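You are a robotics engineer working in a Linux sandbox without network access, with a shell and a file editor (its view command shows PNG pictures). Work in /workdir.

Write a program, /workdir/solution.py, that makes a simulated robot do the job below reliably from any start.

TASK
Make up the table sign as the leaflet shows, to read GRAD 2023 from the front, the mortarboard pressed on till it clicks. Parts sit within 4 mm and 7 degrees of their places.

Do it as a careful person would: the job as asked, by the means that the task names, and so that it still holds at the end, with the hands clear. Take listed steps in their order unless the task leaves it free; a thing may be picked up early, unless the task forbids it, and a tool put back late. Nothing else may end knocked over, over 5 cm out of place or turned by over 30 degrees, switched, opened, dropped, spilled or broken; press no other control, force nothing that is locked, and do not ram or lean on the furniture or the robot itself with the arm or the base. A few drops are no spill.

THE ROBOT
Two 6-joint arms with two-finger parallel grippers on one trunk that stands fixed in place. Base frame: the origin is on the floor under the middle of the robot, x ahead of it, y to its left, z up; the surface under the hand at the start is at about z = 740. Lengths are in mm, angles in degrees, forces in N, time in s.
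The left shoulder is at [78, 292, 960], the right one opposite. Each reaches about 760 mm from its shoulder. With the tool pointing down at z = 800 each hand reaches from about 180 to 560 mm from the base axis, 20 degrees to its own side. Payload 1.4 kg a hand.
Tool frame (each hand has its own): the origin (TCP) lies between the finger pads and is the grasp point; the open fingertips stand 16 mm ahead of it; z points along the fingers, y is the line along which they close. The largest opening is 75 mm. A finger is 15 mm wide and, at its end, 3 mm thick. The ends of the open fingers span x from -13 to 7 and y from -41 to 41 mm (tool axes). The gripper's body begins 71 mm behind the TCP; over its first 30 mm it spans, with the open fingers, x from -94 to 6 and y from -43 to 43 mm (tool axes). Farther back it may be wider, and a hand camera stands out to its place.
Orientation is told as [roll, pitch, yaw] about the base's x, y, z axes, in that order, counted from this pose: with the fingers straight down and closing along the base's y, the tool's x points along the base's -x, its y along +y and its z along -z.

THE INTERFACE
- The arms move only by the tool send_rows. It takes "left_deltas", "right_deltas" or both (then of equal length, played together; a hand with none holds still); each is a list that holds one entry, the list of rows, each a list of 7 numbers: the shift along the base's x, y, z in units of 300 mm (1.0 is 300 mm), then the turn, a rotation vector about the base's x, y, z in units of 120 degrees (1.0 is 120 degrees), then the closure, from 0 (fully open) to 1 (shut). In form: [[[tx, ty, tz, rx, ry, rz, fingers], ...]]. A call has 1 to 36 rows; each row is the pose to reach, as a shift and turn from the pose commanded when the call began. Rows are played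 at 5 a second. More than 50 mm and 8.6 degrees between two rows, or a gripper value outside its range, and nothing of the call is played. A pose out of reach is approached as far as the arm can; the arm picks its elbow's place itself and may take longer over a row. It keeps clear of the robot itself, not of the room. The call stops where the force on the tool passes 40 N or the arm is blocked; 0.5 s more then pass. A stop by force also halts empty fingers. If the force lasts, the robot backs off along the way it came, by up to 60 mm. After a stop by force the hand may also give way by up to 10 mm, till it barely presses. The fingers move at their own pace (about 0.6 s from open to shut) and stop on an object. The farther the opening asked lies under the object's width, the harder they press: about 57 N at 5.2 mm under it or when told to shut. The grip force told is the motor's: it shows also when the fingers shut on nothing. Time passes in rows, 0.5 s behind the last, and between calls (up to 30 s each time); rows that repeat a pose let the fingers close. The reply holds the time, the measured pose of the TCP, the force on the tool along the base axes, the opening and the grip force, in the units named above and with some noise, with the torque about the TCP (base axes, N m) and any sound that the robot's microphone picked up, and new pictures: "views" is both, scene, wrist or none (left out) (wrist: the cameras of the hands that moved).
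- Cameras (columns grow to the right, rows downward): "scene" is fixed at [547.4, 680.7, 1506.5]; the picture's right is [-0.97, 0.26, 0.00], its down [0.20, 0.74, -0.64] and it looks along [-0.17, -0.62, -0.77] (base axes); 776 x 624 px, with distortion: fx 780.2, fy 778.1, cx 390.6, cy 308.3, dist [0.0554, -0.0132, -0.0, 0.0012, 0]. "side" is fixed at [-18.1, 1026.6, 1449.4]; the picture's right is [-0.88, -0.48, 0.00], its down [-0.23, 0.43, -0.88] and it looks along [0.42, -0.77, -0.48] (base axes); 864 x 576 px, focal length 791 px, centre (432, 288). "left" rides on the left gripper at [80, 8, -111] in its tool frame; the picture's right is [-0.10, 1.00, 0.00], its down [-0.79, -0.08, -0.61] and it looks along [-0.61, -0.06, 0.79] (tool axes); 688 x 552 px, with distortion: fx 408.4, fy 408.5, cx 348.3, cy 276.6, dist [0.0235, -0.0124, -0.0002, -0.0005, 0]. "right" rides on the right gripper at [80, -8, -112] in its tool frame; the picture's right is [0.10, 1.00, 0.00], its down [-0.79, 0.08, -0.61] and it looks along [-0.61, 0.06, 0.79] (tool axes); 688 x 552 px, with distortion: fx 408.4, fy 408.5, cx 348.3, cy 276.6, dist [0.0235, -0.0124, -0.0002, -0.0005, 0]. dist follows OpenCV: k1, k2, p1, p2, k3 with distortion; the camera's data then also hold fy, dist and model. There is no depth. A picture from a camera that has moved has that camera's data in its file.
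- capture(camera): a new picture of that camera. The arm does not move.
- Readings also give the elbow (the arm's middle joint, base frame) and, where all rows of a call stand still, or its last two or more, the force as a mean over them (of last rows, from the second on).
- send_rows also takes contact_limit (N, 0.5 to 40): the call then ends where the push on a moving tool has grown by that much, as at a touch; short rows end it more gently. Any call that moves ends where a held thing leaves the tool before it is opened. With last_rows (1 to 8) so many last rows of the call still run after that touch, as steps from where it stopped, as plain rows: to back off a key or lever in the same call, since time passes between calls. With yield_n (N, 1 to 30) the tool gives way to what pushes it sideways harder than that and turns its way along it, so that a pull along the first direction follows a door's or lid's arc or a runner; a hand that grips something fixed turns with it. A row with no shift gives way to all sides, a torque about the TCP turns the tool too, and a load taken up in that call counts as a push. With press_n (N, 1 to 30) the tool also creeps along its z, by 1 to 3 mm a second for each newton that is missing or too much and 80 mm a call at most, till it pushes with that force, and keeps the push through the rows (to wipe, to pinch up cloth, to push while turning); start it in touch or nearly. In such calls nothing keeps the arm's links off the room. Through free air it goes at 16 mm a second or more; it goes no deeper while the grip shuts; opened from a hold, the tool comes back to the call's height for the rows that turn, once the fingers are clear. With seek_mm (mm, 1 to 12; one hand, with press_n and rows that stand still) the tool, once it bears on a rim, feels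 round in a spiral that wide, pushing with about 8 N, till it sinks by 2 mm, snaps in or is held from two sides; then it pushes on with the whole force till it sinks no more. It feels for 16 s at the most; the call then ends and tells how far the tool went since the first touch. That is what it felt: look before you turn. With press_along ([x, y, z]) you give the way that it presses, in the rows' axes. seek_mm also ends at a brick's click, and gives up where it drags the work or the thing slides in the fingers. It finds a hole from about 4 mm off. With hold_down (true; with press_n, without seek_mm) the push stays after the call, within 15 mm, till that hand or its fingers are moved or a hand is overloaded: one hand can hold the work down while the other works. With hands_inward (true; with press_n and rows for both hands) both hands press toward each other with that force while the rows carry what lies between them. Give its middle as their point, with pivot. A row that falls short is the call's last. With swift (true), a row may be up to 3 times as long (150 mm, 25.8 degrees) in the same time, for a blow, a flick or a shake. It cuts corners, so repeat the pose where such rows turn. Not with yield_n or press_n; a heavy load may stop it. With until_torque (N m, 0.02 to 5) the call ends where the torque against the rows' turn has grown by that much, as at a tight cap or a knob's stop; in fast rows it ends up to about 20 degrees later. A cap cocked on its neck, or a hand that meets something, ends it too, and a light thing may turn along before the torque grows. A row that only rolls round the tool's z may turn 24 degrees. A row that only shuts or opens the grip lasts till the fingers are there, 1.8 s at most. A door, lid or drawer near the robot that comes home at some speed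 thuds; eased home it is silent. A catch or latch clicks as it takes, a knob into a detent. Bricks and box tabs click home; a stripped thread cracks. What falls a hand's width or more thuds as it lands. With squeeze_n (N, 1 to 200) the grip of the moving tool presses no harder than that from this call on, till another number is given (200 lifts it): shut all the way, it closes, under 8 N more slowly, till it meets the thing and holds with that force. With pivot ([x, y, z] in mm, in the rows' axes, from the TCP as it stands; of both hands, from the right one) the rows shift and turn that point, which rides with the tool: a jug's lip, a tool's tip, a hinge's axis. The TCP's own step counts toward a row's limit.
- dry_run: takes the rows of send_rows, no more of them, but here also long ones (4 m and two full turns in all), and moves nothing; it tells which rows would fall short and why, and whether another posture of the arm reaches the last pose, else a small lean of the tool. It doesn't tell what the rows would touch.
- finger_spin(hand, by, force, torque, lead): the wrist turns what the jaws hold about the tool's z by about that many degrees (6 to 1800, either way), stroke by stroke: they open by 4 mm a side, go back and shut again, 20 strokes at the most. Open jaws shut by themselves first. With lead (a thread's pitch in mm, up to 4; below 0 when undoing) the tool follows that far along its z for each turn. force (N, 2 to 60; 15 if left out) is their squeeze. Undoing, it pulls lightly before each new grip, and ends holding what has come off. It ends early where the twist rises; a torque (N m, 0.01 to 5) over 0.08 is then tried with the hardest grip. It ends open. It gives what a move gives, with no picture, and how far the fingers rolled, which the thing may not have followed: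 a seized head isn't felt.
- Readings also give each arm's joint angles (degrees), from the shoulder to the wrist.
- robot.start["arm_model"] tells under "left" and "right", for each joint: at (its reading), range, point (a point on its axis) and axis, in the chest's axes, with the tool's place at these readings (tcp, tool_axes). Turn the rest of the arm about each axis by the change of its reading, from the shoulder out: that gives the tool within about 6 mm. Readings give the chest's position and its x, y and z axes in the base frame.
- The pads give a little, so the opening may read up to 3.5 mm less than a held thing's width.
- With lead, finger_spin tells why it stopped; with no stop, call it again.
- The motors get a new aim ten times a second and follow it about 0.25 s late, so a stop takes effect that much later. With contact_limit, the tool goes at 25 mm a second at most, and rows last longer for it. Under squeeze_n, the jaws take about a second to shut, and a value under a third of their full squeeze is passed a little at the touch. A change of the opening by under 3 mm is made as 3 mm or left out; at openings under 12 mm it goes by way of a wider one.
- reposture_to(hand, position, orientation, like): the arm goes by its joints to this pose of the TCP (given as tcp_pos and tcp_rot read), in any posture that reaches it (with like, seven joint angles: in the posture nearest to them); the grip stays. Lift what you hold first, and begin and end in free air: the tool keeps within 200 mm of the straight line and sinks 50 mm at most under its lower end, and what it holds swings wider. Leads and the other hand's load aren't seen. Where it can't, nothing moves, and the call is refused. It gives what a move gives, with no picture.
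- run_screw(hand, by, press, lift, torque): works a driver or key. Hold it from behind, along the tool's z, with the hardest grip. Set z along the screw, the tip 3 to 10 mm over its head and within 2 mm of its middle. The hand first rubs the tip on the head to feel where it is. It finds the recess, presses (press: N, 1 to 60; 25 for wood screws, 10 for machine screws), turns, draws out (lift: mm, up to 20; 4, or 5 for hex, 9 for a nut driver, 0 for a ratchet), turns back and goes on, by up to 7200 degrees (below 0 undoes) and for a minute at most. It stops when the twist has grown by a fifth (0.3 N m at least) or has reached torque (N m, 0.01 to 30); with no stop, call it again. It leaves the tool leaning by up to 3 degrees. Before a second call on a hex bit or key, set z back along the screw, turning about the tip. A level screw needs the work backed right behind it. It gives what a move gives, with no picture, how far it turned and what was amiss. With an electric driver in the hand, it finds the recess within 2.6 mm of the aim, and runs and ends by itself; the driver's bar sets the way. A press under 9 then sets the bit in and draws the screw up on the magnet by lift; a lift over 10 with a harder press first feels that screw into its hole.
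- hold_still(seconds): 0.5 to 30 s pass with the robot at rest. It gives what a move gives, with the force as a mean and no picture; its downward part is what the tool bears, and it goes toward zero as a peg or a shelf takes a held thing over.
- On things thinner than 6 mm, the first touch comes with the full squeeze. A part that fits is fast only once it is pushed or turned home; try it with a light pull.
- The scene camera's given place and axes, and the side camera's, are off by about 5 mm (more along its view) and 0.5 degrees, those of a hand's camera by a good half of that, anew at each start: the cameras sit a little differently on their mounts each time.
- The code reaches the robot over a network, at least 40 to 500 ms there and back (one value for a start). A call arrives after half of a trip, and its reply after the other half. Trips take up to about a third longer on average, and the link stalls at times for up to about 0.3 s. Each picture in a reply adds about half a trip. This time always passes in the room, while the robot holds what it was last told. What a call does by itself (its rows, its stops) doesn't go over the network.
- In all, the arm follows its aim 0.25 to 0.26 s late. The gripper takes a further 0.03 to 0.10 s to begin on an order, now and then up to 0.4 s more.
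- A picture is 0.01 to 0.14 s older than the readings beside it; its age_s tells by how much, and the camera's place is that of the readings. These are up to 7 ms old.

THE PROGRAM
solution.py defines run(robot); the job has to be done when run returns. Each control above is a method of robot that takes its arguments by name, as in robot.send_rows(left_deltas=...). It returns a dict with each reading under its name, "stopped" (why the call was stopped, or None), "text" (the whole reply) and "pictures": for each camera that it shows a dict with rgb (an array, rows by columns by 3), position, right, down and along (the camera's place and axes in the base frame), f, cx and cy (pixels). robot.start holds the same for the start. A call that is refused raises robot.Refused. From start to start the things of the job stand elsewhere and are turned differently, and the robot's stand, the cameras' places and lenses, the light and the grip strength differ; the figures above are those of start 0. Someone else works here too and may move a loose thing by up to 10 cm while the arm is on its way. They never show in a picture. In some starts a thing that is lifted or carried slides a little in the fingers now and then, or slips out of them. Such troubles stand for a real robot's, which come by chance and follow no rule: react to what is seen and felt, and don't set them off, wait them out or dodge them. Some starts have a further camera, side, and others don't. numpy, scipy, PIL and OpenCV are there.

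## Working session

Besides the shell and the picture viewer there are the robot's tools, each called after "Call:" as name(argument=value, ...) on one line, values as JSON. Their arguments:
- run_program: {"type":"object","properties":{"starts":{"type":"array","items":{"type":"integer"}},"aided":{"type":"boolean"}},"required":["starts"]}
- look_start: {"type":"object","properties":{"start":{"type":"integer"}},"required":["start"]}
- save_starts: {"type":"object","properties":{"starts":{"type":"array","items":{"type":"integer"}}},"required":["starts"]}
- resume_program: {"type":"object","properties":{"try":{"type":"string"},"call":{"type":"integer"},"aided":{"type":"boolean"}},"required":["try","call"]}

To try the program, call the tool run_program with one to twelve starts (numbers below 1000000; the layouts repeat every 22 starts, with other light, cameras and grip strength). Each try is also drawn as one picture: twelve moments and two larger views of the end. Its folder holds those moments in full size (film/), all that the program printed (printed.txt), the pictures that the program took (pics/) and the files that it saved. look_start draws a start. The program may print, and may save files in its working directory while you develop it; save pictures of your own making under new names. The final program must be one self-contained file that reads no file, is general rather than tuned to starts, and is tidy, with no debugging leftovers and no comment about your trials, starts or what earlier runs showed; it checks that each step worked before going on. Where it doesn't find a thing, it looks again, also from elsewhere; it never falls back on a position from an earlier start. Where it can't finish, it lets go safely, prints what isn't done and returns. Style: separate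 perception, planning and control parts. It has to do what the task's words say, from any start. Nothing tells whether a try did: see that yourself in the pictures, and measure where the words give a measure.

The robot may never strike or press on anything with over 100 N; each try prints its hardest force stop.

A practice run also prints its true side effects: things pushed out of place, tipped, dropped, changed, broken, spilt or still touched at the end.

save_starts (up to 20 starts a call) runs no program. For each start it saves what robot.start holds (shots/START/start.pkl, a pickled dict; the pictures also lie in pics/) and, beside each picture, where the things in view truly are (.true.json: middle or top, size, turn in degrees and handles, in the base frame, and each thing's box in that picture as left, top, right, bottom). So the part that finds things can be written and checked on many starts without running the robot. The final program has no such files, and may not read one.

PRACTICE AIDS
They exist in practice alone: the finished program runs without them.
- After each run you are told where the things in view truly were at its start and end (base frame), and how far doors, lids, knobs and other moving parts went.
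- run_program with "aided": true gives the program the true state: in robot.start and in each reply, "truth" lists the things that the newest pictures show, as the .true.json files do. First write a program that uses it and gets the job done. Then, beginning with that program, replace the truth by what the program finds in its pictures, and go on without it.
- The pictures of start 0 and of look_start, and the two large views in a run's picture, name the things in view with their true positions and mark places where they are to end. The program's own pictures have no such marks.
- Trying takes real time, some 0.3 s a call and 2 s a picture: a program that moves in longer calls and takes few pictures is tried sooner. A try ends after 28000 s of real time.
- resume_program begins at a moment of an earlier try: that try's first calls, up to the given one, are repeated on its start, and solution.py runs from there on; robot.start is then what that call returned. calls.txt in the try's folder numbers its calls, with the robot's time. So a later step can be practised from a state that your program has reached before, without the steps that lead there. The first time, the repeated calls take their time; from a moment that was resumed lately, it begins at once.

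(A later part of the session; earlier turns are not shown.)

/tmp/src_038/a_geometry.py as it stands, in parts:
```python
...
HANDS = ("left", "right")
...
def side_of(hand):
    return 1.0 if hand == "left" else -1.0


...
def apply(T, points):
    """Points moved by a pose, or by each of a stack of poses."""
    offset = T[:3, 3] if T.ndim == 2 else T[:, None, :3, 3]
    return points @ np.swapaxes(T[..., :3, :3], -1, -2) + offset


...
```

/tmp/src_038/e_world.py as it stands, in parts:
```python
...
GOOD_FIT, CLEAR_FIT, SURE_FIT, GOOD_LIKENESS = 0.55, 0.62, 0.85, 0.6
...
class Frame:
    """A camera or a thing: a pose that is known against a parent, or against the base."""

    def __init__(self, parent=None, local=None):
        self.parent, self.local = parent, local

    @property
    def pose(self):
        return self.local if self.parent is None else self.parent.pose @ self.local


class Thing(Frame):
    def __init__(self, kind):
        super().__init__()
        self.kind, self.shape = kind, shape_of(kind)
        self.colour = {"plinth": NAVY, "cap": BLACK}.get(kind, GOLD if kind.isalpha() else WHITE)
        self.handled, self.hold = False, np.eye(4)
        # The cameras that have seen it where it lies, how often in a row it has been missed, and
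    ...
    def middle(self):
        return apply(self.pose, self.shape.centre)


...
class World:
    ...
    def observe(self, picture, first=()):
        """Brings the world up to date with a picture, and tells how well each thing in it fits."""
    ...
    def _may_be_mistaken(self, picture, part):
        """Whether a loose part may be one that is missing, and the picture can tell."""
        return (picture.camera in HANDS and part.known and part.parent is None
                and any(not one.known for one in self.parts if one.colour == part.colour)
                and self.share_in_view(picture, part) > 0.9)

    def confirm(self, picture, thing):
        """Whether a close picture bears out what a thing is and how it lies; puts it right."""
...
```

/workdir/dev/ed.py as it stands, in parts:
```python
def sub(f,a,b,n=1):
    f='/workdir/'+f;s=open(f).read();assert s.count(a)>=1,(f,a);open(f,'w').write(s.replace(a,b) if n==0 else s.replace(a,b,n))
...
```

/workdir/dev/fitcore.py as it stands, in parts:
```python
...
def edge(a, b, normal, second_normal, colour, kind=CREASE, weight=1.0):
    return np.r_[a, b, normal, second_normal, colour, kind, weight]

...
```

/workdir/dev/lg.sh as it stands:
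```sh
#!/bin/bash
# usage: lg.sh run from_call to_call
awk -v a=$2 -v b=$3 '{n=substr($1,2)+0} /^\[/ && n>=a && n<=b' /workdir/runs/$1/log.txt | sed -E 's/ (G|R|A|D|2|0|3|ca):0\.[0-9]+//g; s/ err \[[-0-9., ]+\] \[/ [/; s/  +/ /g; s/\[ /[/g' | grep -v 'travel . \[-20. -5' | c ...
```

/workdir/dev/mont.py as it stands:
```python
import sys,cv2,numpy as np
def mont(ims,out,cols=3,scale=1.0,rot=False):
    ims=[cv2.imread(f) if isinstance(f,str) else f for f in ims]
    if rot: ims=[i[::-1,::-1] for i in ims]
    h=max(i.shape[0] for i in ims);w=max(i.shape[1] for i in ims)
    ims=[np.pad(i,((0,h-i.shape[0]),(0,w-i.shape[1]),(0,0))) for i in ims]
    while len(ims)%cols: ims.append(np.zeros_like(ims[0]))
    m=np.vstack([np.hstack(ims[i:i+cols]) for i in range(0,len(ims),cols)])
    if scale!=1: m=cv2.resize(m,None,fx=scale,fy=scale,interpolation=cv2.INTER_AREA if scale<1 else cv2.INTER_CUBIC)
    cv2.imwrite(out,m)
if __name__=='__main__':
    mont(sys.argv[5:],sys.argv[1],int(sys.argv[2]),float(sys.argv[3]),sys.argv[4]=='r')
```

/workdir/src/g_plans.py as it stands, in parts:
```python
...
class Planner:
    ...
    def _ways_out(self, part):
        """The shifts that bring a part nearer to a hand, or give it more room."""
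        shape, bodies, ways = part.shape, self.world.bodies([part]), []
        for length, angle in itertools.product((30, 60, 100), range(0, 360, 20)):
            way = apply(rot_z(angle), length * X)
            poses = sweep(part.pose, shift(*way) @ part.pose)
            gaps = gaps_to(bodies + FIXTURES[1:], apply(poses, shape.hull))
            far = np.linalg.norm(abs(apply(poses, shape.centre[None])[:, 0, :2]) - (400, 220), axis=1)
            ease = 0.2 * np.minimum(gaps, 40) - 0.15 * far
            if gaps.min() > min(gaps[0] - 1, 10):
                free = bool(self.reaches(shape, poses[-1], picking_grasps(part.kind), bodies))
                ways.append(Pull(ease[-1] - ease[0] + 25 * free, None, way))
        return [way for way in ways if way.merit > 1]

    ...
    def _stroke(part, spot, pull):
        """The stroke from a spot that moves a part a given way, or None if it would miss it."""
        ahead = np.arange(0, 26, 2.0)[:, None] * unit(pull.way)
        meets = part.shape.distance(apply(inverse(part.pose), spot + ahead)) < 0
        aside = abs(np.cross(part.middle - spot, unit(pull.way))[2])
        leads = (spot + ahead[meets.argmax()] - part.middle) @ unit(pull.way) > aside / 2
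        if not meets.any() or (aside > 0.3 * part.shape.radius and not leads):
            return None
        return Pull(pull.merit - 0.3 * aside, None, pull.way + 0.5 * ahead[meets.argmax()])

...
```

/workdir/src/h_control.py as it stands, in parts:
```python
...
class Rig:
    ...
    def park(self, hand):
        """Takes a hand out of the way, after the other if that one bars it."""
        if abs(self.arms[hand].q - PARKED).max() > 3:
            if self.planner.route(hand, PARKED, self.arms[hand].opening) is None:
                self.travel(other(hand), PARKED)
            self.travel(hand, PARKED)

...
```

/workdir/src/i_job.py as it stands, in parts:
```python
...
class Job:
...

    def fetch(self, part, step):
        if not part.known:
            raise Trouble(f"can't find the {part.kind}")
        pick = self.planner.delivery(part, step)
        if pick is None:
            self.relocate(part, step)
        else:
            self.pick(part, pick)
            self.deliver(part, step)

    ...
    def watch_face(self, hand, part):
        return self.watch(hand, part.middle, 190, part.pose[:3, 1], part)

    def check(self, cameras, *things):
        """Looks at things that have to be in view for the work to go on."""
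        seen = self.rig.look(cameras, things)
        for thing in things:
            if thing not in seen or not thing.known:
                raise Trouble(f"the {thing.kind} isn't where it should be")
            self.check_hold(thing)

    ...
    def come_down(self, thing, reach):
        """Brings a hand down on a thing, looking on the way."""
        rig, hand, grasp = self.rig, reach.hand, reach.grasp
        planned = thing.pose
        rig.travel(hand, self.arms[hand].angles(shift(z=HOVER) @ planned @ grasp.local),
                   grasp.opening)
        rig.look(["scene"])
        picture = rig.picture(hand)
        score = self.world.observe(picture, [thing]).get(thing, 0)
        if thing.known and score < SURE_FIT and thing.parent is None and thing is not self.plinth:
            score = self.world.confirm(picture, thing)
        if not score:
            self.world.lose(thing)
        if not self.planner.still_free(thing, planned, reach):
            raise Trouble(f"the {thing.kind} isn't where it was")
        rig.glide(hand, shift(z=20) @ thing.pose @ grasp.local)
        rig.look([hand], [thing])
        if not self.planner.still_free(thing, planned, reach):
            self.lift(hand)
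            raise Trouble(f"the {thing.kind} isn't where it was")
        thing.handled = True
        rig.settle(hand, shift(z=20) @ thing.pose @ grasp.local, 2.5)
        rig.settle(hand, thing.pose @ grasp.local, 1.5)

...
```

```bash
cd /workdir && cat > /tmp/e1.py <<'EOF'
exec(open('/workdir/dev/ed.py').read())
sub('src/e_world.py','''    @property
    def known(self):
''','''    @property
    def is_loose(self):
        return self.known and self.parent is None

    @property
    def is_on_edge(self):
        return self.is_loose and self.shape.is_plate and abs(self.pose[2, 1]) < 0.5

    @property
    def known(self):
''')
sub('src/e_world.py','''        return (picture.camera in HANDS and part.known and part.parent is None
                and any(''','''        return (picture.camera in HANDS and part.is_loose and not part.is_on_edge
                and any(''')
sub('src/i_job.py','''    def fetch(self, part, step):
        if not part.known:
''','''    def fetch(self, part, step):
        if part.is_on_edge:
            self.examine(part)
        if not part.known:
''')
sub('src/i_job.py','''    def check(self, cameras, *things):
''','''    def examine(self, part):
        """Looks at the face of a character that stands, as from above it shows only its edge."""
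        for hand in sorted(HANDS, key=lambda hand: -side_of(hand) * part.middle[1]):
            if self.watch_face(hand, part):
                picture = self.rig.picture(hand)
                if self.world.observe(picture, [part]).get(part, 0) < SURE_FIT and part.known:
                    self.world.confirm(picture, part)
                return self.rig.park(hand)

    def check(self, cameras, *things):
''')
sub('src/i_job.py','''        if thing.known and score < SURE_FIT and thing.parent is None and thing is not self.plinth:
''','''        if score < SURE_FIT and thing.is_loose and not (thing is self.plinth or thing.is_on_edge):
''')
sub('src/g_plans.py','''            far = np.linalg.norm(abs(apply(poses, shape.centre[None])[:, 0, :2]) - (400, 220), axis=1)
            ease = 0.2 * np.minimum(gaps, 40) - 0.15 * far
''','''            middles = apply(poses, shape.centre[None])[:, 0, :2]
            ease = 0.2 * np.minimum(gaps, 40) - 0.15 * np.hypot(*(abs(middles) - (400, 220)).T)
''')
sub('src/g_plans.py','''pull.way + 0.5 * ahead[meets.argmax()])''','''pull.way + ahead[meets.argmax()])''')
EOF
python3 /tmp/e1.py; awk 'length>100 {print FILENAME": "FNR": "length}' src/*.py; ls runs/040_start293/*.pkl | tail -30; grep -n "is_plate" src/*.py; python3 dev/build.py d snap=040_start293:474 "CALL_CAP=900" "CPU_CAP=400"; tail -3 runs/040_start293/calls.txt; sed -n 472,476p runs/040_start293/calls.txt | cut -c1-150
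```

```text
runs/040_start293/s0490.pkl
runs/040_start293/s0497.pkl
runs/040_start293/s0500.pkl
runs/040_start293/s0504.pkl
runs/040_start293/s0507.pkl
runs/040_start293/s0511.pkl
runs/040_start293/s0515.pkl
runs/040_start293/s0522.pkl
runs/040_start293/s0525.pkl
runs/040_start293/s0529.pkl
runs/040_start293/s0532.pkl
runs/040_start293/s0536.pkl
runs/040_start293/s0540.pkl
runs/040_start293/s0547.pkl
runs/040_start293/s0550.pkl
runs/040_start293/s0554.pkl
runs/040_start293/s0557.pkl
runs/040_start293/s0561.pkl
runs/040_start293/s0566.pkl
runs/040_start293/s0573.pkl
runs/040_start293/s0586.pkl
runs/040_start293/s0590.pkl
runs/040_start293/s0600.pkl
runs/040_start293/s0604.pkl
runs/040_start293/s0613.pkl
runs/040_start293/s0618.pkl
runs/040_start293/s0622.pkl
runs/040_start293/s0633.pkl
runs/040_start293/s0638.pkl
runs/040_start293/s0651.pkl
src/b_shapes.py:65:                 is_plate=False):
src/b_shapes.py:70:        self.symmetries, self.is_plate = rot_z(np.arange(likes) * 360 / likes), is_plate
src/b_shapes.py:162:                 likes=2 if kind in "A0" else 1, is_plate=True)
src/d_vision.py:139:    crowded = shape.is_plate & keep & (abs(view[:, 1]) < 0.15) & (abs(tangents[:, 1]) < 0.5)
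src/e_world.py:60:        return (self.in_hand and self.shape.is_plate
src/e_world.py:69:        return self.is_loose and self.shape.is_plate and abs(self.pose[2, 1]) < 0.5
src/e_world.py:642:    return thing.shape.is_plate and abs(unit(apply(T, thing.shape.centre)) @ T[:3, 1]) < 0.3
src/f_space.py:37:    return [(block(shape.low, shape.high)[0] if shape.is_plate else shape, T)
654 1191.3 s capture
655 1191.6 s capture
656 1191.8 s capture
472 849.4 s capture
473 856.8 s send_rows
474 861.3 s send_rows
475 862.1 s reposture_to
476 866.6 s send_rows
```

```bash
cd /workdir && cat src/h_control.py; cat src/f_space.py | sed -n 140,243p
```

```text
# ======================================================================================
# Control
# ======================================================================================

# The longest shift and turn of a row.
BRISK, STEADY, GENTLE = (36.0, 7.5), (14.0, 3.0), (4.0, 1.0)
MOST_ROWS = 36


class Trouble(Exception):
    """A step didn't work."""


def friction_lag(hand, q, way):
    """How far friction keeps each joint behind its aim as it turns one way or the other."""
    load = abs(gravity_levers(hand, q))
    return ((0.16, 0, 0, 0.26, 0.28, 0.22)
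            + load * np.where(way > 0, (0, 0.28, 0.21, 0.3, 0.3, 0), (0, 0.4, 0.31, 0.3, 0.3, 0)))


def spaced(start, end, pose_at, pace):
    """The points of a straight line at which the tool's poses are no more than a row apart."""
    count = 1
    while True:
        points = np.linspace(start, end, count + 1)
        poses = [pose_at(point) for point in points]
        excess = np.max([np.divide(apart(a, b), pace) for a, b in zip(poses, poses[1:])])
        if excess <= 1:
            return list(points[1:])
        count = max(count + 1, int(count * excess))


class Rig:
    """Moves the arms and takes pictures, and keeps the world up to date with the replies."""

    def __init__(self, robot, world, planner):
        self.robot, self.world, self.planner, self.arms = robot, world, planner, world.arms
        self._guess_aims()
        self.openings = dict.fromkeys(HANDS, FULL_OPENING)
        self.widths = {}
        self.clicked = False

    def _guess_aims(self):
        """Rows count from the last aim, which is only roughly known at first and after a stop."""
        self.aims = {hand: arm.read for hand, arm in self.arms.items()}
        self.aim_is_exact = dict.fromkeys(HANDS, False)

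    def _take(self, reply):
        self.world.take(reply)
        self.clicked |= any(word in str(reply.get("heard")) for word in ("click", "snap"))
        for hand in HANDS:
            part = self.world.held(hand)
            if part is not None and abs(self.arms[hand].opening - self.widths[hand]) > 4:
                self.world.lose(part)
                raise Trouble(f"the {part.kind} slipped from the {hand} hand")

    def play(self, hand, poses):
        """Sends the aim through some poses, as they are read."""
        for first in range(0, len(poses), MOST_ROWS):
            chunk = poses[first:first + MOST_ROWS]
            steps = np.array([difference(T, self.aims[hand]) for T in chunk])
            closure = np.full(len(chunk), 1 - self.openings[hand] / FULL_OPENING)
            rows = np.c_[steps[:, :3] / 300, steps[:, 3:] / 120, closure]
            reply = self.robot.send_rows(**{hand + "_deltas": [rows.tolist()]})
            self.aims[hand] = chunk[-1]
            stop = reply["stopped"] or next((key for key in reply if "out of reach" in key), None)
            try:
                self._take(reply)
            finally:
                if stop:
                    self._guess_aims()
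            if stop:
                raise Trouble(f"the {hand} arm didn't get there: {stop}")

    def _follow(self, hand, qs):
        """Moves through joint readings, aiming ahead of each joint by its friction."""
        last = self.arms[hand].q
        lead = np.nan_to_num(joint_angles(hand, self.aims[hand]) - last)
        if not np.all(joint_room(np.array(qs)) > -10):
            raise Trouble(f"the {hand} arm can't reach")
        aims = []
        for q in qs:
            way = np.sign(q - last) * (abs(q - last) > 0.03)
            lag = friction_lag(hand, q, way)
            lead = np.where(way == 0, lead, way * np.clip(way * lead, 0.9 * lag, 2.2 * lag))
            last = np.where(way == 0, last, q)
            aims.append(tool_pose(hand, last + lead))
        poses, before = [], self.aims[hand]
        for aim in aims:
            poses += [between(before, aim, share)
                      for share in spaced(0, 1, functools.partial(between, before, aim), (48, 8.4))]
            before = aim
        self.play(hand, poses + poses[-1:] * 2)

    def ease_off(self, hand):
        """Sets a hand's aim outright to the pose that it has, so that it presses on nothing."""
        T = self.arms[hand].read
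        orientation = Rotation.from_matrix((T @ DOWN)[:3, :3]).as_euler("xyz", degrees=True)
        try:
            reply = self.robot.reposture_to(hand=hand, position=T[:3, 3].tolist(),
                                            orientation=orientation.tolist())
        except self.robot.Refused:
            return
        self.aims[hand], self.aim_is_exact[hand] = T, True
        self._take(reply)

    def travel(self, hand, q, opening=None):
        """Goes to joint readings by a free route, opening as asked on the way."""
        arm = self.arms[hand]
        if not self.aim_is_exact[hand] and arm.pose[2, 3] > TABLE_Z + 40:
            self.ease_off(hand)
        opening = self.openings[hand] if opening is None else opening
        route = self.planner.route(hand, q, max(opening, arm.opening))
        if route is None:
            raise Trouble(f"no free route for the {hand} arm")
        self.openings[hand] = opening
        qs, pose_at = [], functools.partial(tool_pose, hand)
        for start, end in zip([arm.q, *route], route):
            leg = [start] + spaced(start, end, pose_at, BRISK)
            qs += [0.65 * start + 0.35 * leg[1], *leg[1:-1], 0.35 * leg[-2] + 0.65 * end, end]
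        self._follow(hand, qs)

    def park(self, hand):
        """Takes a hand out of the way, after the other if that one bars it."""
        if abs(self.arms[hand].q - PARKED).max() > 3:
            if self.planner.route(hand, PARKED, self.arms[hand].opening) is None:
                self.travel(other(hand), PARKED)
            self.travel(hand, PARKED)

    def glide(self, hand, T, pace=STEADY):
        """Moves the tool in a straight line to a true pose."""
        arm = self.arms[hand]
        pose_at = functools.partial(between, arm.pose, T)
        shares = [0.0] + spaced(0, 1, pose_at, pace)
        shares.insert(-1, 0.3 * shares[-2] + 0.7)
        qs = arm.angles(np.array([pose_at(share) for share in shares]))
        self._follow(hand, list(qs[1:] - qs[0] + arm.q))

    def settle(self, hand, T, tolerance, point=(0.0, 0.0, 0.0), slack=1.0):
        """Glides to a pose, and corrects till a point of the tool is within a tolerance of it.

        Its height may be off by slack times as much.
        """
        for count in range(6):
            now = self.arms[hand].pose
            miss = np.linalg.norm((apply(now, point) - apply(T, point)) / (1, 1, slack))
            if miss < tolerance * (1 + 0.1 * count) and apart(now, T)[1] < 0.6 + tolerance / 2:
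                return
            if count >= 2 and apart(now, T)[0] > 14 - 1.5 * count:
                raise Trouble(f"the {hand} hand is held up")
            self.glide(hand, T)

    def drag(self, hand, T):
        """Glides to a pose against a load, aiming beyond it by as much as the tool falls short."""
        arm, aim = self.arms[hand], T
        for _ in range(3):
            self.glide(hand, aim)
            aim = nudged(aim, difference(T, arm.pose))
            if is_near(arm.pose, T, 10, 4) or not joint_room(arm.angles(aim)) > 0:
                return

    def set_opening(self, hand, opening):
        self.openings[hand] = opening
        self.play(hand, [self.aims[hand]] * 4)

    def grip(self, hand, width):
        """Shuts the fingers, and tells whether they hold something of that width."""
        self.set_opening(hand, 0.0)
        self.widths[hand] = self.arms[hand].opening
        return -5 < self.widths[hand] - width < 2.5

    def _aim_for_force(self, hand, point):
        """The function from a force at a point of the tool to the aim that exerts it."""
        q, aim = self.arms[hand].q, joint_angles(hand, self.aims[hand])
        return lambda force: tool_pose(hand, aim + joint_leads(hand, q, point, force))

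    def wiggle(self, hand, point, down=7.0, sideways=0.7):
        """Pushes down lightly at a point of the tool while urging it round in circles."""
        aim = self._aim_for_force(hand, point)
        shares = np.clip(np.minimum(np.arange(24) / 6, np.arange(21, -3, -1) / 3), 0, 1)
        self.play(hand, [aim(apply(rot_z(45 * i), share * np.array([sideways, 0, -down])))
                         for i, share in enumerate(shares)])

    def press(self, hand, point, forces):
        """Presses straight down with one force after another till something clicks; eases off."""
        aim = self._aim_for_force(hand, point)

        def ramp(start, end):
            count = int(abs(end - start) / 2.5) + 2
            return [aim(-force * Z) for force in np.linspace(start, end, count)]

        self.clicked = False
        try:
            for before, force in zip((0, *forces), forces):
                self.play(hand, ramp(before, force) + ramp(force, force))
                if self.clicked:
                    break
            self.play(hand, ramp(force, 0) + ramp(0, 0))
        except Trouble:
            self.ease_off(hand)
            if not self.clicked:
                raise

    def picture(self, camera):
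        return self.world.develop(camera, self.robot.capture(camera=camera)["pictures"][camera])

    def look(self, cameras, first=()):
        """Takes pictures, and gives the best fit of each thing that they show."""
        scores = {}
        for camera in cameras:
            for thing, score in self.world.observe(self.picture(camera), first).items():
                scores[thing] = max(score, scores.get(thing, 0))
        return scores
            tested.add(leg)
        else:
            return nodes[chain[1:]]
    return None


# ======================================================================================
# Planning: ways to take hold
# ======================================================================================

TIP_HEIGHT = 3.0
# How high over the table the fingertips come down to hook a part, and how far they then sink.
HOOK_HEIGHT, HOOK_SINK = 12.0, 7.0

# The tool's pose in the thing's frame, the width that it grips, the opening with which it comes
# and goes, and a cost.
Grasp = collections.namedtuple("Grasp", "local width opening cost")


def jaws(point, closing, outward, width, gapes, cost=0.0, pad=9.0):
    """The grasps, either way round, that pinch a point from the outward side."""
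    return [Grasp(pose(np.c_[np.cross(outward, y), y, -outward], point + pad * outward), width,
                  min(width + gape, FULL_OPENING), cost + 3.0 * i)
            for y in (closing, -closing) for i, gape in enumerate(gapes)]


def leaning(axis, toward, angle):
    return axis * np.cos(angle * RAD) + toward * np.sin(angle * RAD)


@functools.lru_cache(None)
def seating_grasps(kind):
    """The grasps with which a part can be set in its seat."""
    if kind == "cap":
        middle = Z * (BOARD_LOW + BOARD_TOP) / 2
        return [grasp for lean in range(-50, 51, 10) for grasp in
                jaws(middle, X, leaning(Z, Y, lean), 2 * BOARD, (21, 10), abs(lean) / 8, pad=5.0)]
    top = Z * (shape_of(kind).high[2] - 9)
    return [grasp for lean in range(-40, 41, 10) for grasp in
            jaws(top, Y, leaning(Z, X, lean), 2 * HALF_THICKNESS, (14,), abs(lean) / 5, pad=0.0)]


@functools.lru_cache(None)
def picking_grasps(kind):
    """The grasps with which a part can be taken from the table, however it rests."""
    grasps = list(seating_grasps(kind))
    if kind == "cap":
        for angle, lean in itertools.product((-50, 50), range(-40, 41, 20)):
            closing = leaning(X, Y, angle)
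            outward = leaning(-Z, np.cross(Z, closing), lean)
            grasps += jaws(Z * 2.5, closing, outward, 2 * CROWN, (20,), 5.0)
        for side, closing, least in ((-X, Y, 0), (X, Y, 0), (-Y, X, 60), (Y, X, 60)):
            point = Z * (BOARD_LOW + BOARD_TOP) / 2 + 14 * side
            for lean in range(least, 121, 10):
                grasps += jaws(point, closing, leaning(Z, side, lean), 2 * BOARD, (21,),
                               8 + lean / 15, pad=5.0)
        return grasps
    half, _, height = shape_of(kind).high
    for face, lean in itertools.product((-Y, Y), (*range(-50, 41, 10), 45, 50)):
        depth = TIP_HEIGHT - HALF_THICKNESS + 7 * (np.cos(lean * RAD) + abs(np.sin(lean * RAD)))
        for z, cost in ((FOOT / 2 + 1, 0.0), (height - 0.75 * half, 6.0)):
            grasps += jaws(z * Z + depth * face, X, leaning(face, -Z, lean), 2 * half, (22, 10),
                           cost + abs(lean - 20) / 15)
    for angle in range(50, 311, 20):
        foot = np.array([(half - 10) * np.sin(angle * RAD), 0, FOOT / 2 + 1])
        grasps += jaws(foot, Y, leaning(Z, X, angle), 2 * HALF_THICKNESS, (20,), 3.0, pad=5.0)
    return grasps


@functools.lru_cache(None)
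def sliding_grasps():
    """The grasps by which the plinth is slid: across its upper tier, or between two slots."""
    grasps = []
    for lean in range(-45, 46, 15):
        for x in range(-120, 121, 40):
            grasps += jaws(np.array([x, 30, UPPER_TIER - 14]), Y, leaning(Z, X, lean), 60.0, (15,),
                           abs(x) / 20)
        for x in (-66, 0, 66) if abs(lean) >= 30 else ():
            grasps += jaws(np.array([x, 30, UPPER_TIER + 3.5]), X, leaning(Z, Y, lean), 13.4, (24,),
                           6 + abs(x) / 10)
    return grasps


def hooking_spots(shape, T):
    """Places for the fingertips in the holes of a thing at T and close round it."""
    reach = shape.radius + 15
    spots = lattice((-reach, -reach, HOOK_HEIGHT), (reach, reach, HOOK_HEIGHT), 3)
    spots += (*apply(T, shape.centre)[:2], shape.lowest(T))
    gaps = np.min([shape.distance(apply(inverse(T), spots + z * Z)) for z in (0, 8)], 0)
    kept = []
    for i in np.argsort(abs(gaps - 12))[:np.sum(abs(gaps - 12) < 6)]:
        if all(np.linalg.norm(spots[i] - spot) > 11 for spot in kept):
            kept.append(spots[i])
    return kept


def hooks(T, spot):
    """The poses, as grasps on a thing at T, in which shut fingertips reach down to a spot."""
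    grasps = []
    for yaw, lean in itertools.product(range(-90, 91, 15), (0, 20, 30, 40, 48, 55)):
        for tip in rot_z(yaw) @ rot_y(-lean) @ DOWN @ rot_z(np.arange(0, 360, 45)):
            tool = shift(*spot + FINGER_FRONT * abs(tip[2, 0]) * Z) @ tip @ shift(z=-FINGER[-1, 0])
            grasps.append(Grasp(inverse(T) @ tool, 0.0, 0.0, lean / 10))
    return grasps
```

Call:
resume_program(try="040_start293", call=474)

```text
start 293: the program ran to its end; ended at 1318 s after 223 calls; force stops 0; side effects: none; picture: runs/042_start293/film.png
truly, at the start (base frame, mm): sign plinth middle [440.0, -111.0, 779.0], turned 171.0 degrees; g-shaped letter middle [590.0, -515.0, 748.0], turned -119.0 degrees; r-shaped letter middle [567.0, 63.0, 748.0], turned -62.0 degrees; a-shaped letter middle [570.0, -263.0, 748.0], turned -100.0 degrees; d-shaped letter middle [611.0, 168.0, 748.0], turned -68.0 degrees; two-shaped numeral middle [563.0, -434.0, 748.0], turned -86.0 degrees; zero-shaped numeral middle [482.0, 153.0, 748.0], turned -79.0 degrees; two-shaped numeral middle [405.0, 66.0, 748.0], turned -123.0 degrees; three-shaped numeral middle [478.0, -475.0, 748.0], turned -85.0 degrees; mortarboard middle [356.0, -292.0, 751.0], turned -114.0 degrees
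truly, at the end (base frame, mm): sign plinth middle [440.0, -111.0, 779.0], turned 171.0 degrees; g-shaped letter middle [533.0, -157.0, 846.0], turned 171.0 degrees; r-shaped letter middle [468.0, -147.0, 846.0], turned 171.0 degrees; a-shaped letter middle [402.0, -136.0, 846.0], turned 171.0 degrees; d-shaped letter middle [337.0, -125.0, 846.0], turned 171.0 degrees; two-shaped numeral middle [453.0, -83.0, 781.0], turned 171.0 degrees; zero-shaped numeral middle [503.0, -91.0, 781.0], turned 171.0 degrees; two-shaped numeral middle [552.0, -99.0, 781.0], turned 171.0 degrees; three-shaped numeral middle [404.0, -75.0, 781.0], turned -10.0 degrees; mortarboard middle [343.0, -57.0, 791.0], turned 171.0 degrees
Trouble: the 3 isn't where it was
Trouble: can't find the 3
The sign is made up.
calls 697 pics 291 clock 1317 cpu 59
```

```bash
cd /workdir && dev/lg.sh 042_start293 470 700 200 | head -150; ls runs/042_start293 | head -120 | tr '\n' ' '
```

```text
[477 0] pic 185 scene ('NEW', ['3']) 0.6s
[477 0] pic 186 left pl:0.90 0.1s
[477 0] pic 187 right pl:0.88 0.1s
[477 0] SURVEY
[480 868] pic 188 scene pl:0.83 0.1s
[481 868] pic 189 left 0.0s
[482 868] pic 190 right pl:0.93 0.1s
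[482 868] WATCH_FACE left 3
[483 874] travel l [27. 24. 114. 14. 68. -14.] [399.7 64.7 834.8]
[484 874] pic 191 left 3*:0.67 pl:0.84 3[469.6 50.9 772.3]@41 0.2s
[484 874] confirm 3 True
[485 878] COME_DOWN 3 left y[-3, 0, 48]z[-0.34, -0.0, -0.94]c-1o38 m14
[486 884] travel l [31. 57. 49. 81. 74. -112.] [467.6 52.2 850.2]
[487 884] pic 192 scene pl:0.87 0.1s
[488 884] pic 193 left 3*:0.64 pl:0.90 3[469.6 50.9 772.3]@41 0.1s
[489 886] glide l 33.5 err [-3.4 1. -5.9 0.2 0.6 -0.2] F [-1.1 0.7 0.8] w 37.7
[490 886] pic 194 left 3*:0.58 pl:0.89 3[469.7 50.8 772.2]@41 0.1s
[491 888] glide l 7.0 err [-1.6 0.5 -0.6 0.3 0.1 -0.3] F [0.3 -0.8 -1. ] w 37.7
[492 890] glide l 19.5 err [-0.2 1.4 -0.9 -0. -0.1 0. ] F [0.5 -0.7 1.3] w 37.7
[493 891] glide l 1.7 err [0.1 1.4 -0.5 0.1 0. 0.4] F [-3.4 2.3 0.1] w 37.7
[494 893] grip l 16.0 15.5 True moved [0.5 -0.4 0. 0. 0.1 -0.1]
[495 895] glide l 55.0 err [-0.8 -0.4 -2.6 0. 0.5 -0.1] F [-1.4 0.1 -1.2] w 15.5
[496 895] pic 195 left pl:0.87 | MISS 3held[0. 0. 0. 0. 0. 0.] 0.1s
[496 895] SEAT 3 7
[497 901] travel l [50. 52. 58. 54. 105. 36.] [405.6 -79.1 851.3]
[498 901] pic 196 left pl*:0.83 | MISS 3seat[-1.8 -0.7 47.3 0.1 0.3 -0.3] 0.1s
[498 901] WATCH_FACE right 3
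[499 901] pic 197 scene pl*:0.79 | MISS 3seat[-1.8 -0.7 47.3 0.1 0.3 -0.3] 0.1s
[500 901] pic 198 left pl*:0.82 3*:0.57 3seat[-2. -1.3 47.6 -0.1 0.4 0.9] 0.1s
[500 901] INSERT 3 7 
[501 904] glide l 26.6 err [-0.1 0.5 2.8 0. -0.1 0.4] F [0.2 -0.3 1. ] w 15.5
[502 904] pic 199 left pl*:0.83 | MISS 3seat[-0.4 -0.6 23.5 0. 0.2 0.5] 0.1s
[503 906] glide l 5.0 err [-0.6 0.8 -2.4 0.2 0.2 -0.2] F [-0.9 1.9 0. ] w 15.5
[504 907] glide l 2.6 err [-1.1 1.7 -0.5 0.5 0.4 -0.1] F [0.7 -0.7 -1.3] w 15.5
[505 908] glide l 2.1 err [0.7 -0.9 -0.6 -0.1 -0.1 -0.1] F [1.7 -2.8 -0.4] w 15.5
[506 910] glide l 1.2 err [-2.3 1.1 -1.1 0.1 0.5 -0.1] F [1.9 -1.3 -0.2] w 15.5
[507 911] glide l 2.8 err [-0.6 0.7 -1.3 0. -0. 0.3] F [-0.6 0.6 0.6] w 15.5
[508 913] glide l 11.3 err [-0.5 0.5 6.9 -0. -0.1 -0.1] F [-0.7 1.2 2.8] w 15.5
[509 919] wiggle l moved [0.2 -0.1 -11.9 0.4 0.3 0.2] F [1.4 -0.6 1.1]
[510 920] glide l 2.0 err [-0.7 0.6 1.4 0.1 0.1 0.1] F [2.2 -3.5 0.2] w 15.5
[512 924] glide l 55.0 err [-0.9 -0. -1.4 0.1 0.1 -0.3] F [-0.9 -0.3 -1.6] w 29.6
[513 924] pic 200 scene pl*:0.78 | MISS 3seat[0. 0. -0. -0. 0. 0.] 0.1s
[514 924] pic 201 left pl*:0.90 3*:0.62 3seat[0.1 -0.1 0.3 -0.3 0. -0.8] 0.1s
[514 924] INSPECT 3
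[514 924] WATCH_FACE left 3
[515 927] travel l [41. 29. 100. 16. 85. -6.] [419.3 -21.9 867.1]
[516 927] pic 202 left pl*:0.93 | MISS 3seat[0.1 -0.1 0.3 -0.3 0. -0.8] 0.1s
[517 932] WATCH_FACE right 3
[519 938] travel r [52. 31. 90. 50. 126. 81.] [367.5 -2.5 879.6]
[520 938] pic 203 right pl*:0.79 | MISS 3seat[0.1 -0.1 0.3 -0.3 0. -0.8] 0.2s
[520 938] SURVEY
[522 944] pic 204 scene pl:0.75 0.5s
[523 944] pic 205 left 0.0s
[524 944] pic 206 right pl:0.94 0.6s
[524 944] GLANCE left 
[525 951] travel l [57. 33. 82. 45. 117. -37.] [386.4 -23.2 912. ]
[526 951] pic 207 left pl:0.74 0.2s
[527 951] pic 208 scene pl:0.81 0.7s
[528 957] GLANCE right 
[529 962] travel r [54. 23. 96. 60. 111. -41.] [328.6 -72. 919.9]
[530 962] pic 209 right pl:0.80 0.7s
[531 962] pic 210 scene pl:0.78 1.3s
[532 969] GLANCE left plinth
[533 974] travel l [38. 33. 78. 44. 103. -36.] [475.9 55.5 919.5]
[534 974] pic 211 left pl:0.77 0.7s
[535 974] pic 212 scene 0.9s
[536 980] GLANCE right plinth
[537 984] travel r [32. 37. 69. 69. 80. -57.] [428.6 -76.3 918.8]
[538 984] pic 213 right 0.7s
[539 984] pic 214 scene pl:0.75 1.2s
[540 991] GLANCE left plinth
[541 994] travel l [17. 30. 87. 62. 110. -23.] [424.9 257.9 901.6]
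[542 994] pic 215 left 0.0s
[543 994] pic 216 scene pl:0.80 0.5s
[544 998] GLANCE right plinth
[545 1001] travel r [5. 30. 85. 61. 95. -31.] [443.2 -307.1 903.9]
[546 1001] pic 217 right pl:0.98 0.1s
[547 1001] pic 218 scene pl:0.75 0.6s
[548 1005] GLANCE left plinth
[549 1009] travel l [52. 19. 89. 58. 100. -37.] [332.8 34.6 952.1]
[550 1009] pic 219 left pl:0.78 0.2s
[551 1009] pic 220 scene pl:0.74 0.6s
[552 1015] GLANCE right plinth
[553 1019] travel r [46. 13. 101. 58. 82. -54.] [298.9 -63.9 927.8]
[554 1019] pic 221 right 0.0s
[555 1019] pic 222 scene pl:0.74 1.2s
[556 1025] GLANCE left plinth
[557 1030] travel l [29. 27. 105. 7. 110. -95.] [550.7 137.6 908.2]
[558 1030] pic 223 left 0.0s
[559 1030] pic 224 scene 1.9s
[560 1038] GLANCE right plinth
[561 1042] travel r [20. 31. 77. 55. 95. -69.] [512.9 -191.8 942.8]
[562 1042] pic 225 right pl:0.86 0.1s
[563 1042] pic 226 scene pl:0.73 0.6s
[564 1047] GLANCE left plinth
[565 1049] travel l [-1. 4. 117. 61. 92. -29.] [294.8 323.8 913.1]
[566 1049] pic 227 left pl:0.86 ('NEW', ['3']) 0.7s
[567 1049] pic 228 scene pl:0.76 0.1s
[568 1053] RELOCATE 3 7
[568 1053] COME_DOWN 3 left x[0, -3, 52]z[-0.0, 0.98, -0.17]c+1o46 m185
[569 1057] travel l [-18. 55. 67. 28. 76. 62.] [623. 404.6 827.1]
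[570 1057] pic 229 scene pl:0.75 0.1s
[571 1057] pic 230 left | MISS ('LOST', ['3']) 3? 0.2s
[571 1057] PRINT Trouble: the 3 isn't where it was
[571 1057] SURVEY
[573 1062] pic 231 scene pl:0.77 0.9s
[574 1062] pic 232 left 1.2s
[575 1062] pic 233 right pl:0.87 0.7s
[575 1062] GLANCE left 
[576 1069] travel l [-10. 23. 96. 36. 91. -92.] [513.3 425.7 926.9]
[577 1069] pic 234 left 0.0s
[578 1069] pic 235 scene pl:0.76 1.2s
[579 1075] GLANCE right 
[580 1080] travel r [40. 45. 67. 19. 66. 38.] [456.8 150.1 942.2]
[581 1080] pic 236 right 0.0s
[582 1080] pic 237 scene pl:0.83 1.6s
[583 1088] GLANCE left plinth
[584 1093] travel l [48. 32. 83. 54. 104. -60.] [406.8 36.7 908.2]
[585 1093] pic 238 left pl:0.79 0.1s
[586 1093] pic 239 scene pl:0.89 0.5s
[587 1098] GLANCE right plinth
[588 1103] travel r [44. 31. 81. 51. 102. -56.] [431.8 -39.8 930.2]
[589 1103] pic 240 right pl:0.66 1.1s
[590 1103] pic 241 scene pl:0.83 1.4s
[591 1110] GLANCE left plinth
[592 1113] travel l [0. 22. 90. 62. 79. -19.] [416.2 282.1 932. ]
[593 1113] pic 242 left pl:0.73 0.1s
[594 1113] pic 243 scene pl:0.70 1.3s
[595 1118] GLANCE right plinth
[596 1121] travel r [-2. 25. 84. 60. 85. -23.] [447.9 -322.9 930.1]
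[597 1121] pic 244 right pl:0.98 0.1s
[598 1121] pic 245 scene pl:0.74 0.6s
[599 1125] GLANCE left plinth
[600 1129] travel l [44. 17. 103. 47. 89. -60.] [351.9 65.4 903.7]
[601 1129] pic 246 left pl:0.84 0.2s
[602 1129] pic 247 scene pl:0.79 0.6s
[603 1135] GLANCE right plinth
[604 1138] travel r [51. 11. 103. 60. 82. -24.] [246.5 -58.4 927.7]
[605 1138] pic 248 right 0.1s
[606 1138] pic 249 scene pl:0.74 1.6s
[607 1145] GLANCE left plinth
[608 1149] travel l [13. 41. 74. 53. 84. 88.] [526.8 133.2 887.7]
[609 1149] pic 250 left 0.6s
[610 1149] pic 251 scene pl:0.72 1.2s
[611 1155] GLANCE right plinth
[612 1159] travel r [11. 31. 87. 23. 76. 94.] [575.3 -118.6 957.1]
[613 1159] pic 252 right pl:0.81 0.1s
[614 1159] pic 253 scene pl:0.75 0.6s
[615 1164] GLANCE left plinth
[616 1166] travel l [-23. 8. 114. 63. 74. -21.] [290.7 361.1 913.3]
calls.txt film film.png log.txt moves.pkl o185_scene.jpg o186_left.jpg o187_right.jpg o188_scene.jpg o189_left.jpg o190_right.jpg o191_left.jpg o192_scene.jpg o193_left.jpg o194_left.jpg o195_left.jpg o196_left.jpg o197_scene.jpg o198_left.jpg o199_left.jpg o200_scene.jpg o201_left.jpg o202_left.jpg o203_right.jpg o204_scene.jpg o205_left.jpg o206_right.jpg o207_left.jpg o208_scene.jpg o209_right.jpg o210_scene.jpg o211_left.jpg o212_scene.jpg o213_right.jpg o214_scene.jpg o215_left.jpg o216_scene.jpg o217_right.jpg o218_scene.jpg o219_left.jpg o220_scene.jpg o221_right.jpg o222_scene.jpg o223_left.jpg o224_scene.jpg o225_right.jpg o226_scene.jpg o227_left.jpg o228_scene.jpg o229_scene.jpg o230_left.jpg o231_scene.jpg o232_left.jpg o233_right.jpg o234_left.jpg o235_scene.jpg o236_right.jpg o237_scene.jpg o238_left.jpg o239_scene.jpg o240_right.jpg o241_scene.jpg o242_left.jpg o243_scene.jpg o244_right.jpg o245_scene.jpg o246_left.jpg o247_scene.jpg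 o248_right.jpg o249_scene.jpg o250_left.jpg o251_scene.jpg o252_right.jpg o253_scene.jpg o254_left.jpg o255_scene.jpg o256_right.jpg o257_scene.jpg o258_left.jpg o259_scene.jpg o260_right.jpg o261_scene.jpg o262_scene.jpg o263_left.jpg o264_right.jpg o265_left.jpg o266_scene.jpg o267_right.jpg o268_scene.jpg o269_left.jpg o270_scene.jpg o271_scene.jpg o272_right.jpg o273_right.jpg o274_right.jpg o275_right.jpg o276_scene.jpg o277_left.jpg o278_right.jpg o279_scene.jpg o280_right.jpg o281_right.jpg o282_right.jpg o283_right.jpg o284_left.jpg o285_right.jpg o286_right.jpg o287_left.jpg o288_right.jpg o289_scene.jpg o290_left.jpg o291_right.jpg pics printed.txt s0477.pkl s0485.pkl s0496.pkl s0500.pkl s0520.pkl s0568.pkl 
```

```bash
cd /workdir && dev/lg.sh 042_start293 616 700 200 | grep -v -e glide -e travel | head -90; cd runs/042_start293 && python3 ../../dev/mont.py /tmp/m.jpg 2 0.9 n o191_left.jpg o202_left.jpg o203_right.jpg o193_left.jpg
```

```text
[617 1166] pic 254 left pl:0.84 0.1s
[618 1166] pic 255 scene pl:0.75 0.6s
[619 1170] GLANCE right plinth
[621 1172] pic 256 right pl:0.92 0.8s
[622 1172] pic 257 scene pl:0.74 0.6s
[623 1176] GLANCE left plinth
[625 1180] pic 258 left 0.0s
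[626 1180] pic 259 scene pl:0.75 2.6s
[627 1187] GLANCE right plinth
[629 1191] pic 260 right pl:0.97 0.1s
[630 1191] pic 261 scene pl:0.76 0.6s
[631 1195] PRINT Trouble: can't find the 3
[631 1195] SURVEY
[632 1195] pic 262 scene pl:0.75 0.6s
[633 1195] pic 263 left 0.0s
[634 1195] pic 264 right pl:0.92 0.7s
[634 1195] GLANCE left 
[636 1202] pic 265 left 0.0s
[637 1202] pic 266 scene pl:0.76 1.3s
[638 1208] GLANCE right 
[640 1214] pic 267 right 0.0s
[641 1214] pic 268 scene pl:0.87 1.6s
[642 1222] GLANCE left plinth
[644 1227] pic 269 left pl:0.75 ('NEW', ['3']) 0.1s
[645 1227] pic 270 scene pl:0.90 0.1s
[646 1232] RELOCATE cap 8
[646 1232] COME_DOWN cap right x[0, 1, 16]z[-0.0, 0.17, -0.98]c-1o75 m28
[648 1235] pic 271 scene pl:0.81 0.1s
[649 1235] pic 272 right ca*:0.90 pl:1.00 cap[359.4 -297. 751.6]@-114 0.1s
[651 1238] pic 273 right ca*:0.88 pl:0.95 cap[359.3 -297. 751.6]@-114 0.1s
[653 1242] grip r 54.0 52.9 True moved [-0.1 0.6 -0.4 0.2 0. 0.1]
[655 1244] pic 274 right ca*:0.88 pl:0.98 capheld[0.2 -0.1 0.3 -0.1 -0. 0. ] 0.1s
[655 1244] LAY_DOWN cap 8 
[660 1254] pic 275 right ca*:0.87 pl:0.99 cap[370.7 -299.2 751.7]@-1 0.1s
[660 1254] SURVEY
[662 1258] pic 276 scene pl:0.82 0.1s
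[663 1258] pic 277 left 0.0s
[664 1258] pic 278 right pl:0.93 0.1s
[664 1258] COME_DOWN cap right x[0, 0, 16]z[-0.0, -0.0, -1.0]c+0o75 m27
[666 1264] pic 279 scene pl:0.83 0.1s
[667 1264] pic 280 right ca*:0.93 cap[370.8 -299. 751.7]@-1 0.1s
[669 1266] pic 281 right ca*:0.96 cap[370.8 -299. 751.7]@-1 0.1s
[672 1271] grip r 54.0 52.9 True moved [0.2 0.2 0.5 0.1 -0. 0.1]
[674 1273] pic 282 right ca*:0.91 capheld[0.3 0.1 -0.2 -0.4 0.1 -0.3] 0.0s
[674 1273] SEAT cap 8
[676 1282] pic 283 right ca*:0.90 | MISS capseat[-0.9 -1.6 47.2 -0.3 -0. -0.5] 0.0s
[676 1282] WATCH_FACE left cap
[678 1287] pic 284 left pl*:0.84 ca*:0.60 capseat[-0.9 -1.2 46.7 -0.5 -0.2 -0.4] 0.2s
[679 1287] pic 285 right ca*:0.90 | MISS capseat[-0.8 -1.3 46.7 -0.4 -0.2 -0.4] 0.0s
[679 1287] INSERT cap 8 
[681 1289] pic 286 right ca*:0.83 | MISS capseat[1.3 0.1 20.5 0.2 0. -0.1] 0.0s
[688 1304] press r (array([-0.3, 0.1, 24.2]), (10, 15, 20, 25, 30, 35)) {} moved [-0.9 -0.4 -1.9 0.3 -0.2 -0.1] F [1.4 1.3 3.4]
[691 1307] pic 287 left pl*:0.84 ca*:0.77 capseat[0. -0. 0.4 0.1 0. 0.4] 0.1s
[692 1307] pic 288 right ca*:0.90 | MISS capseat[0.1 -0. 0.4 0.1 -0.1 0.2] 0.0s
[692 1307] SURVEY
[695 1317] pic 289 scene pl:0.82 0.0s
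[696 1317] pic 290 left 0.0s
[697 1317] pic 291 right pl:0.90 0.1s
[697 1317] PRINT The sign is made up.
```

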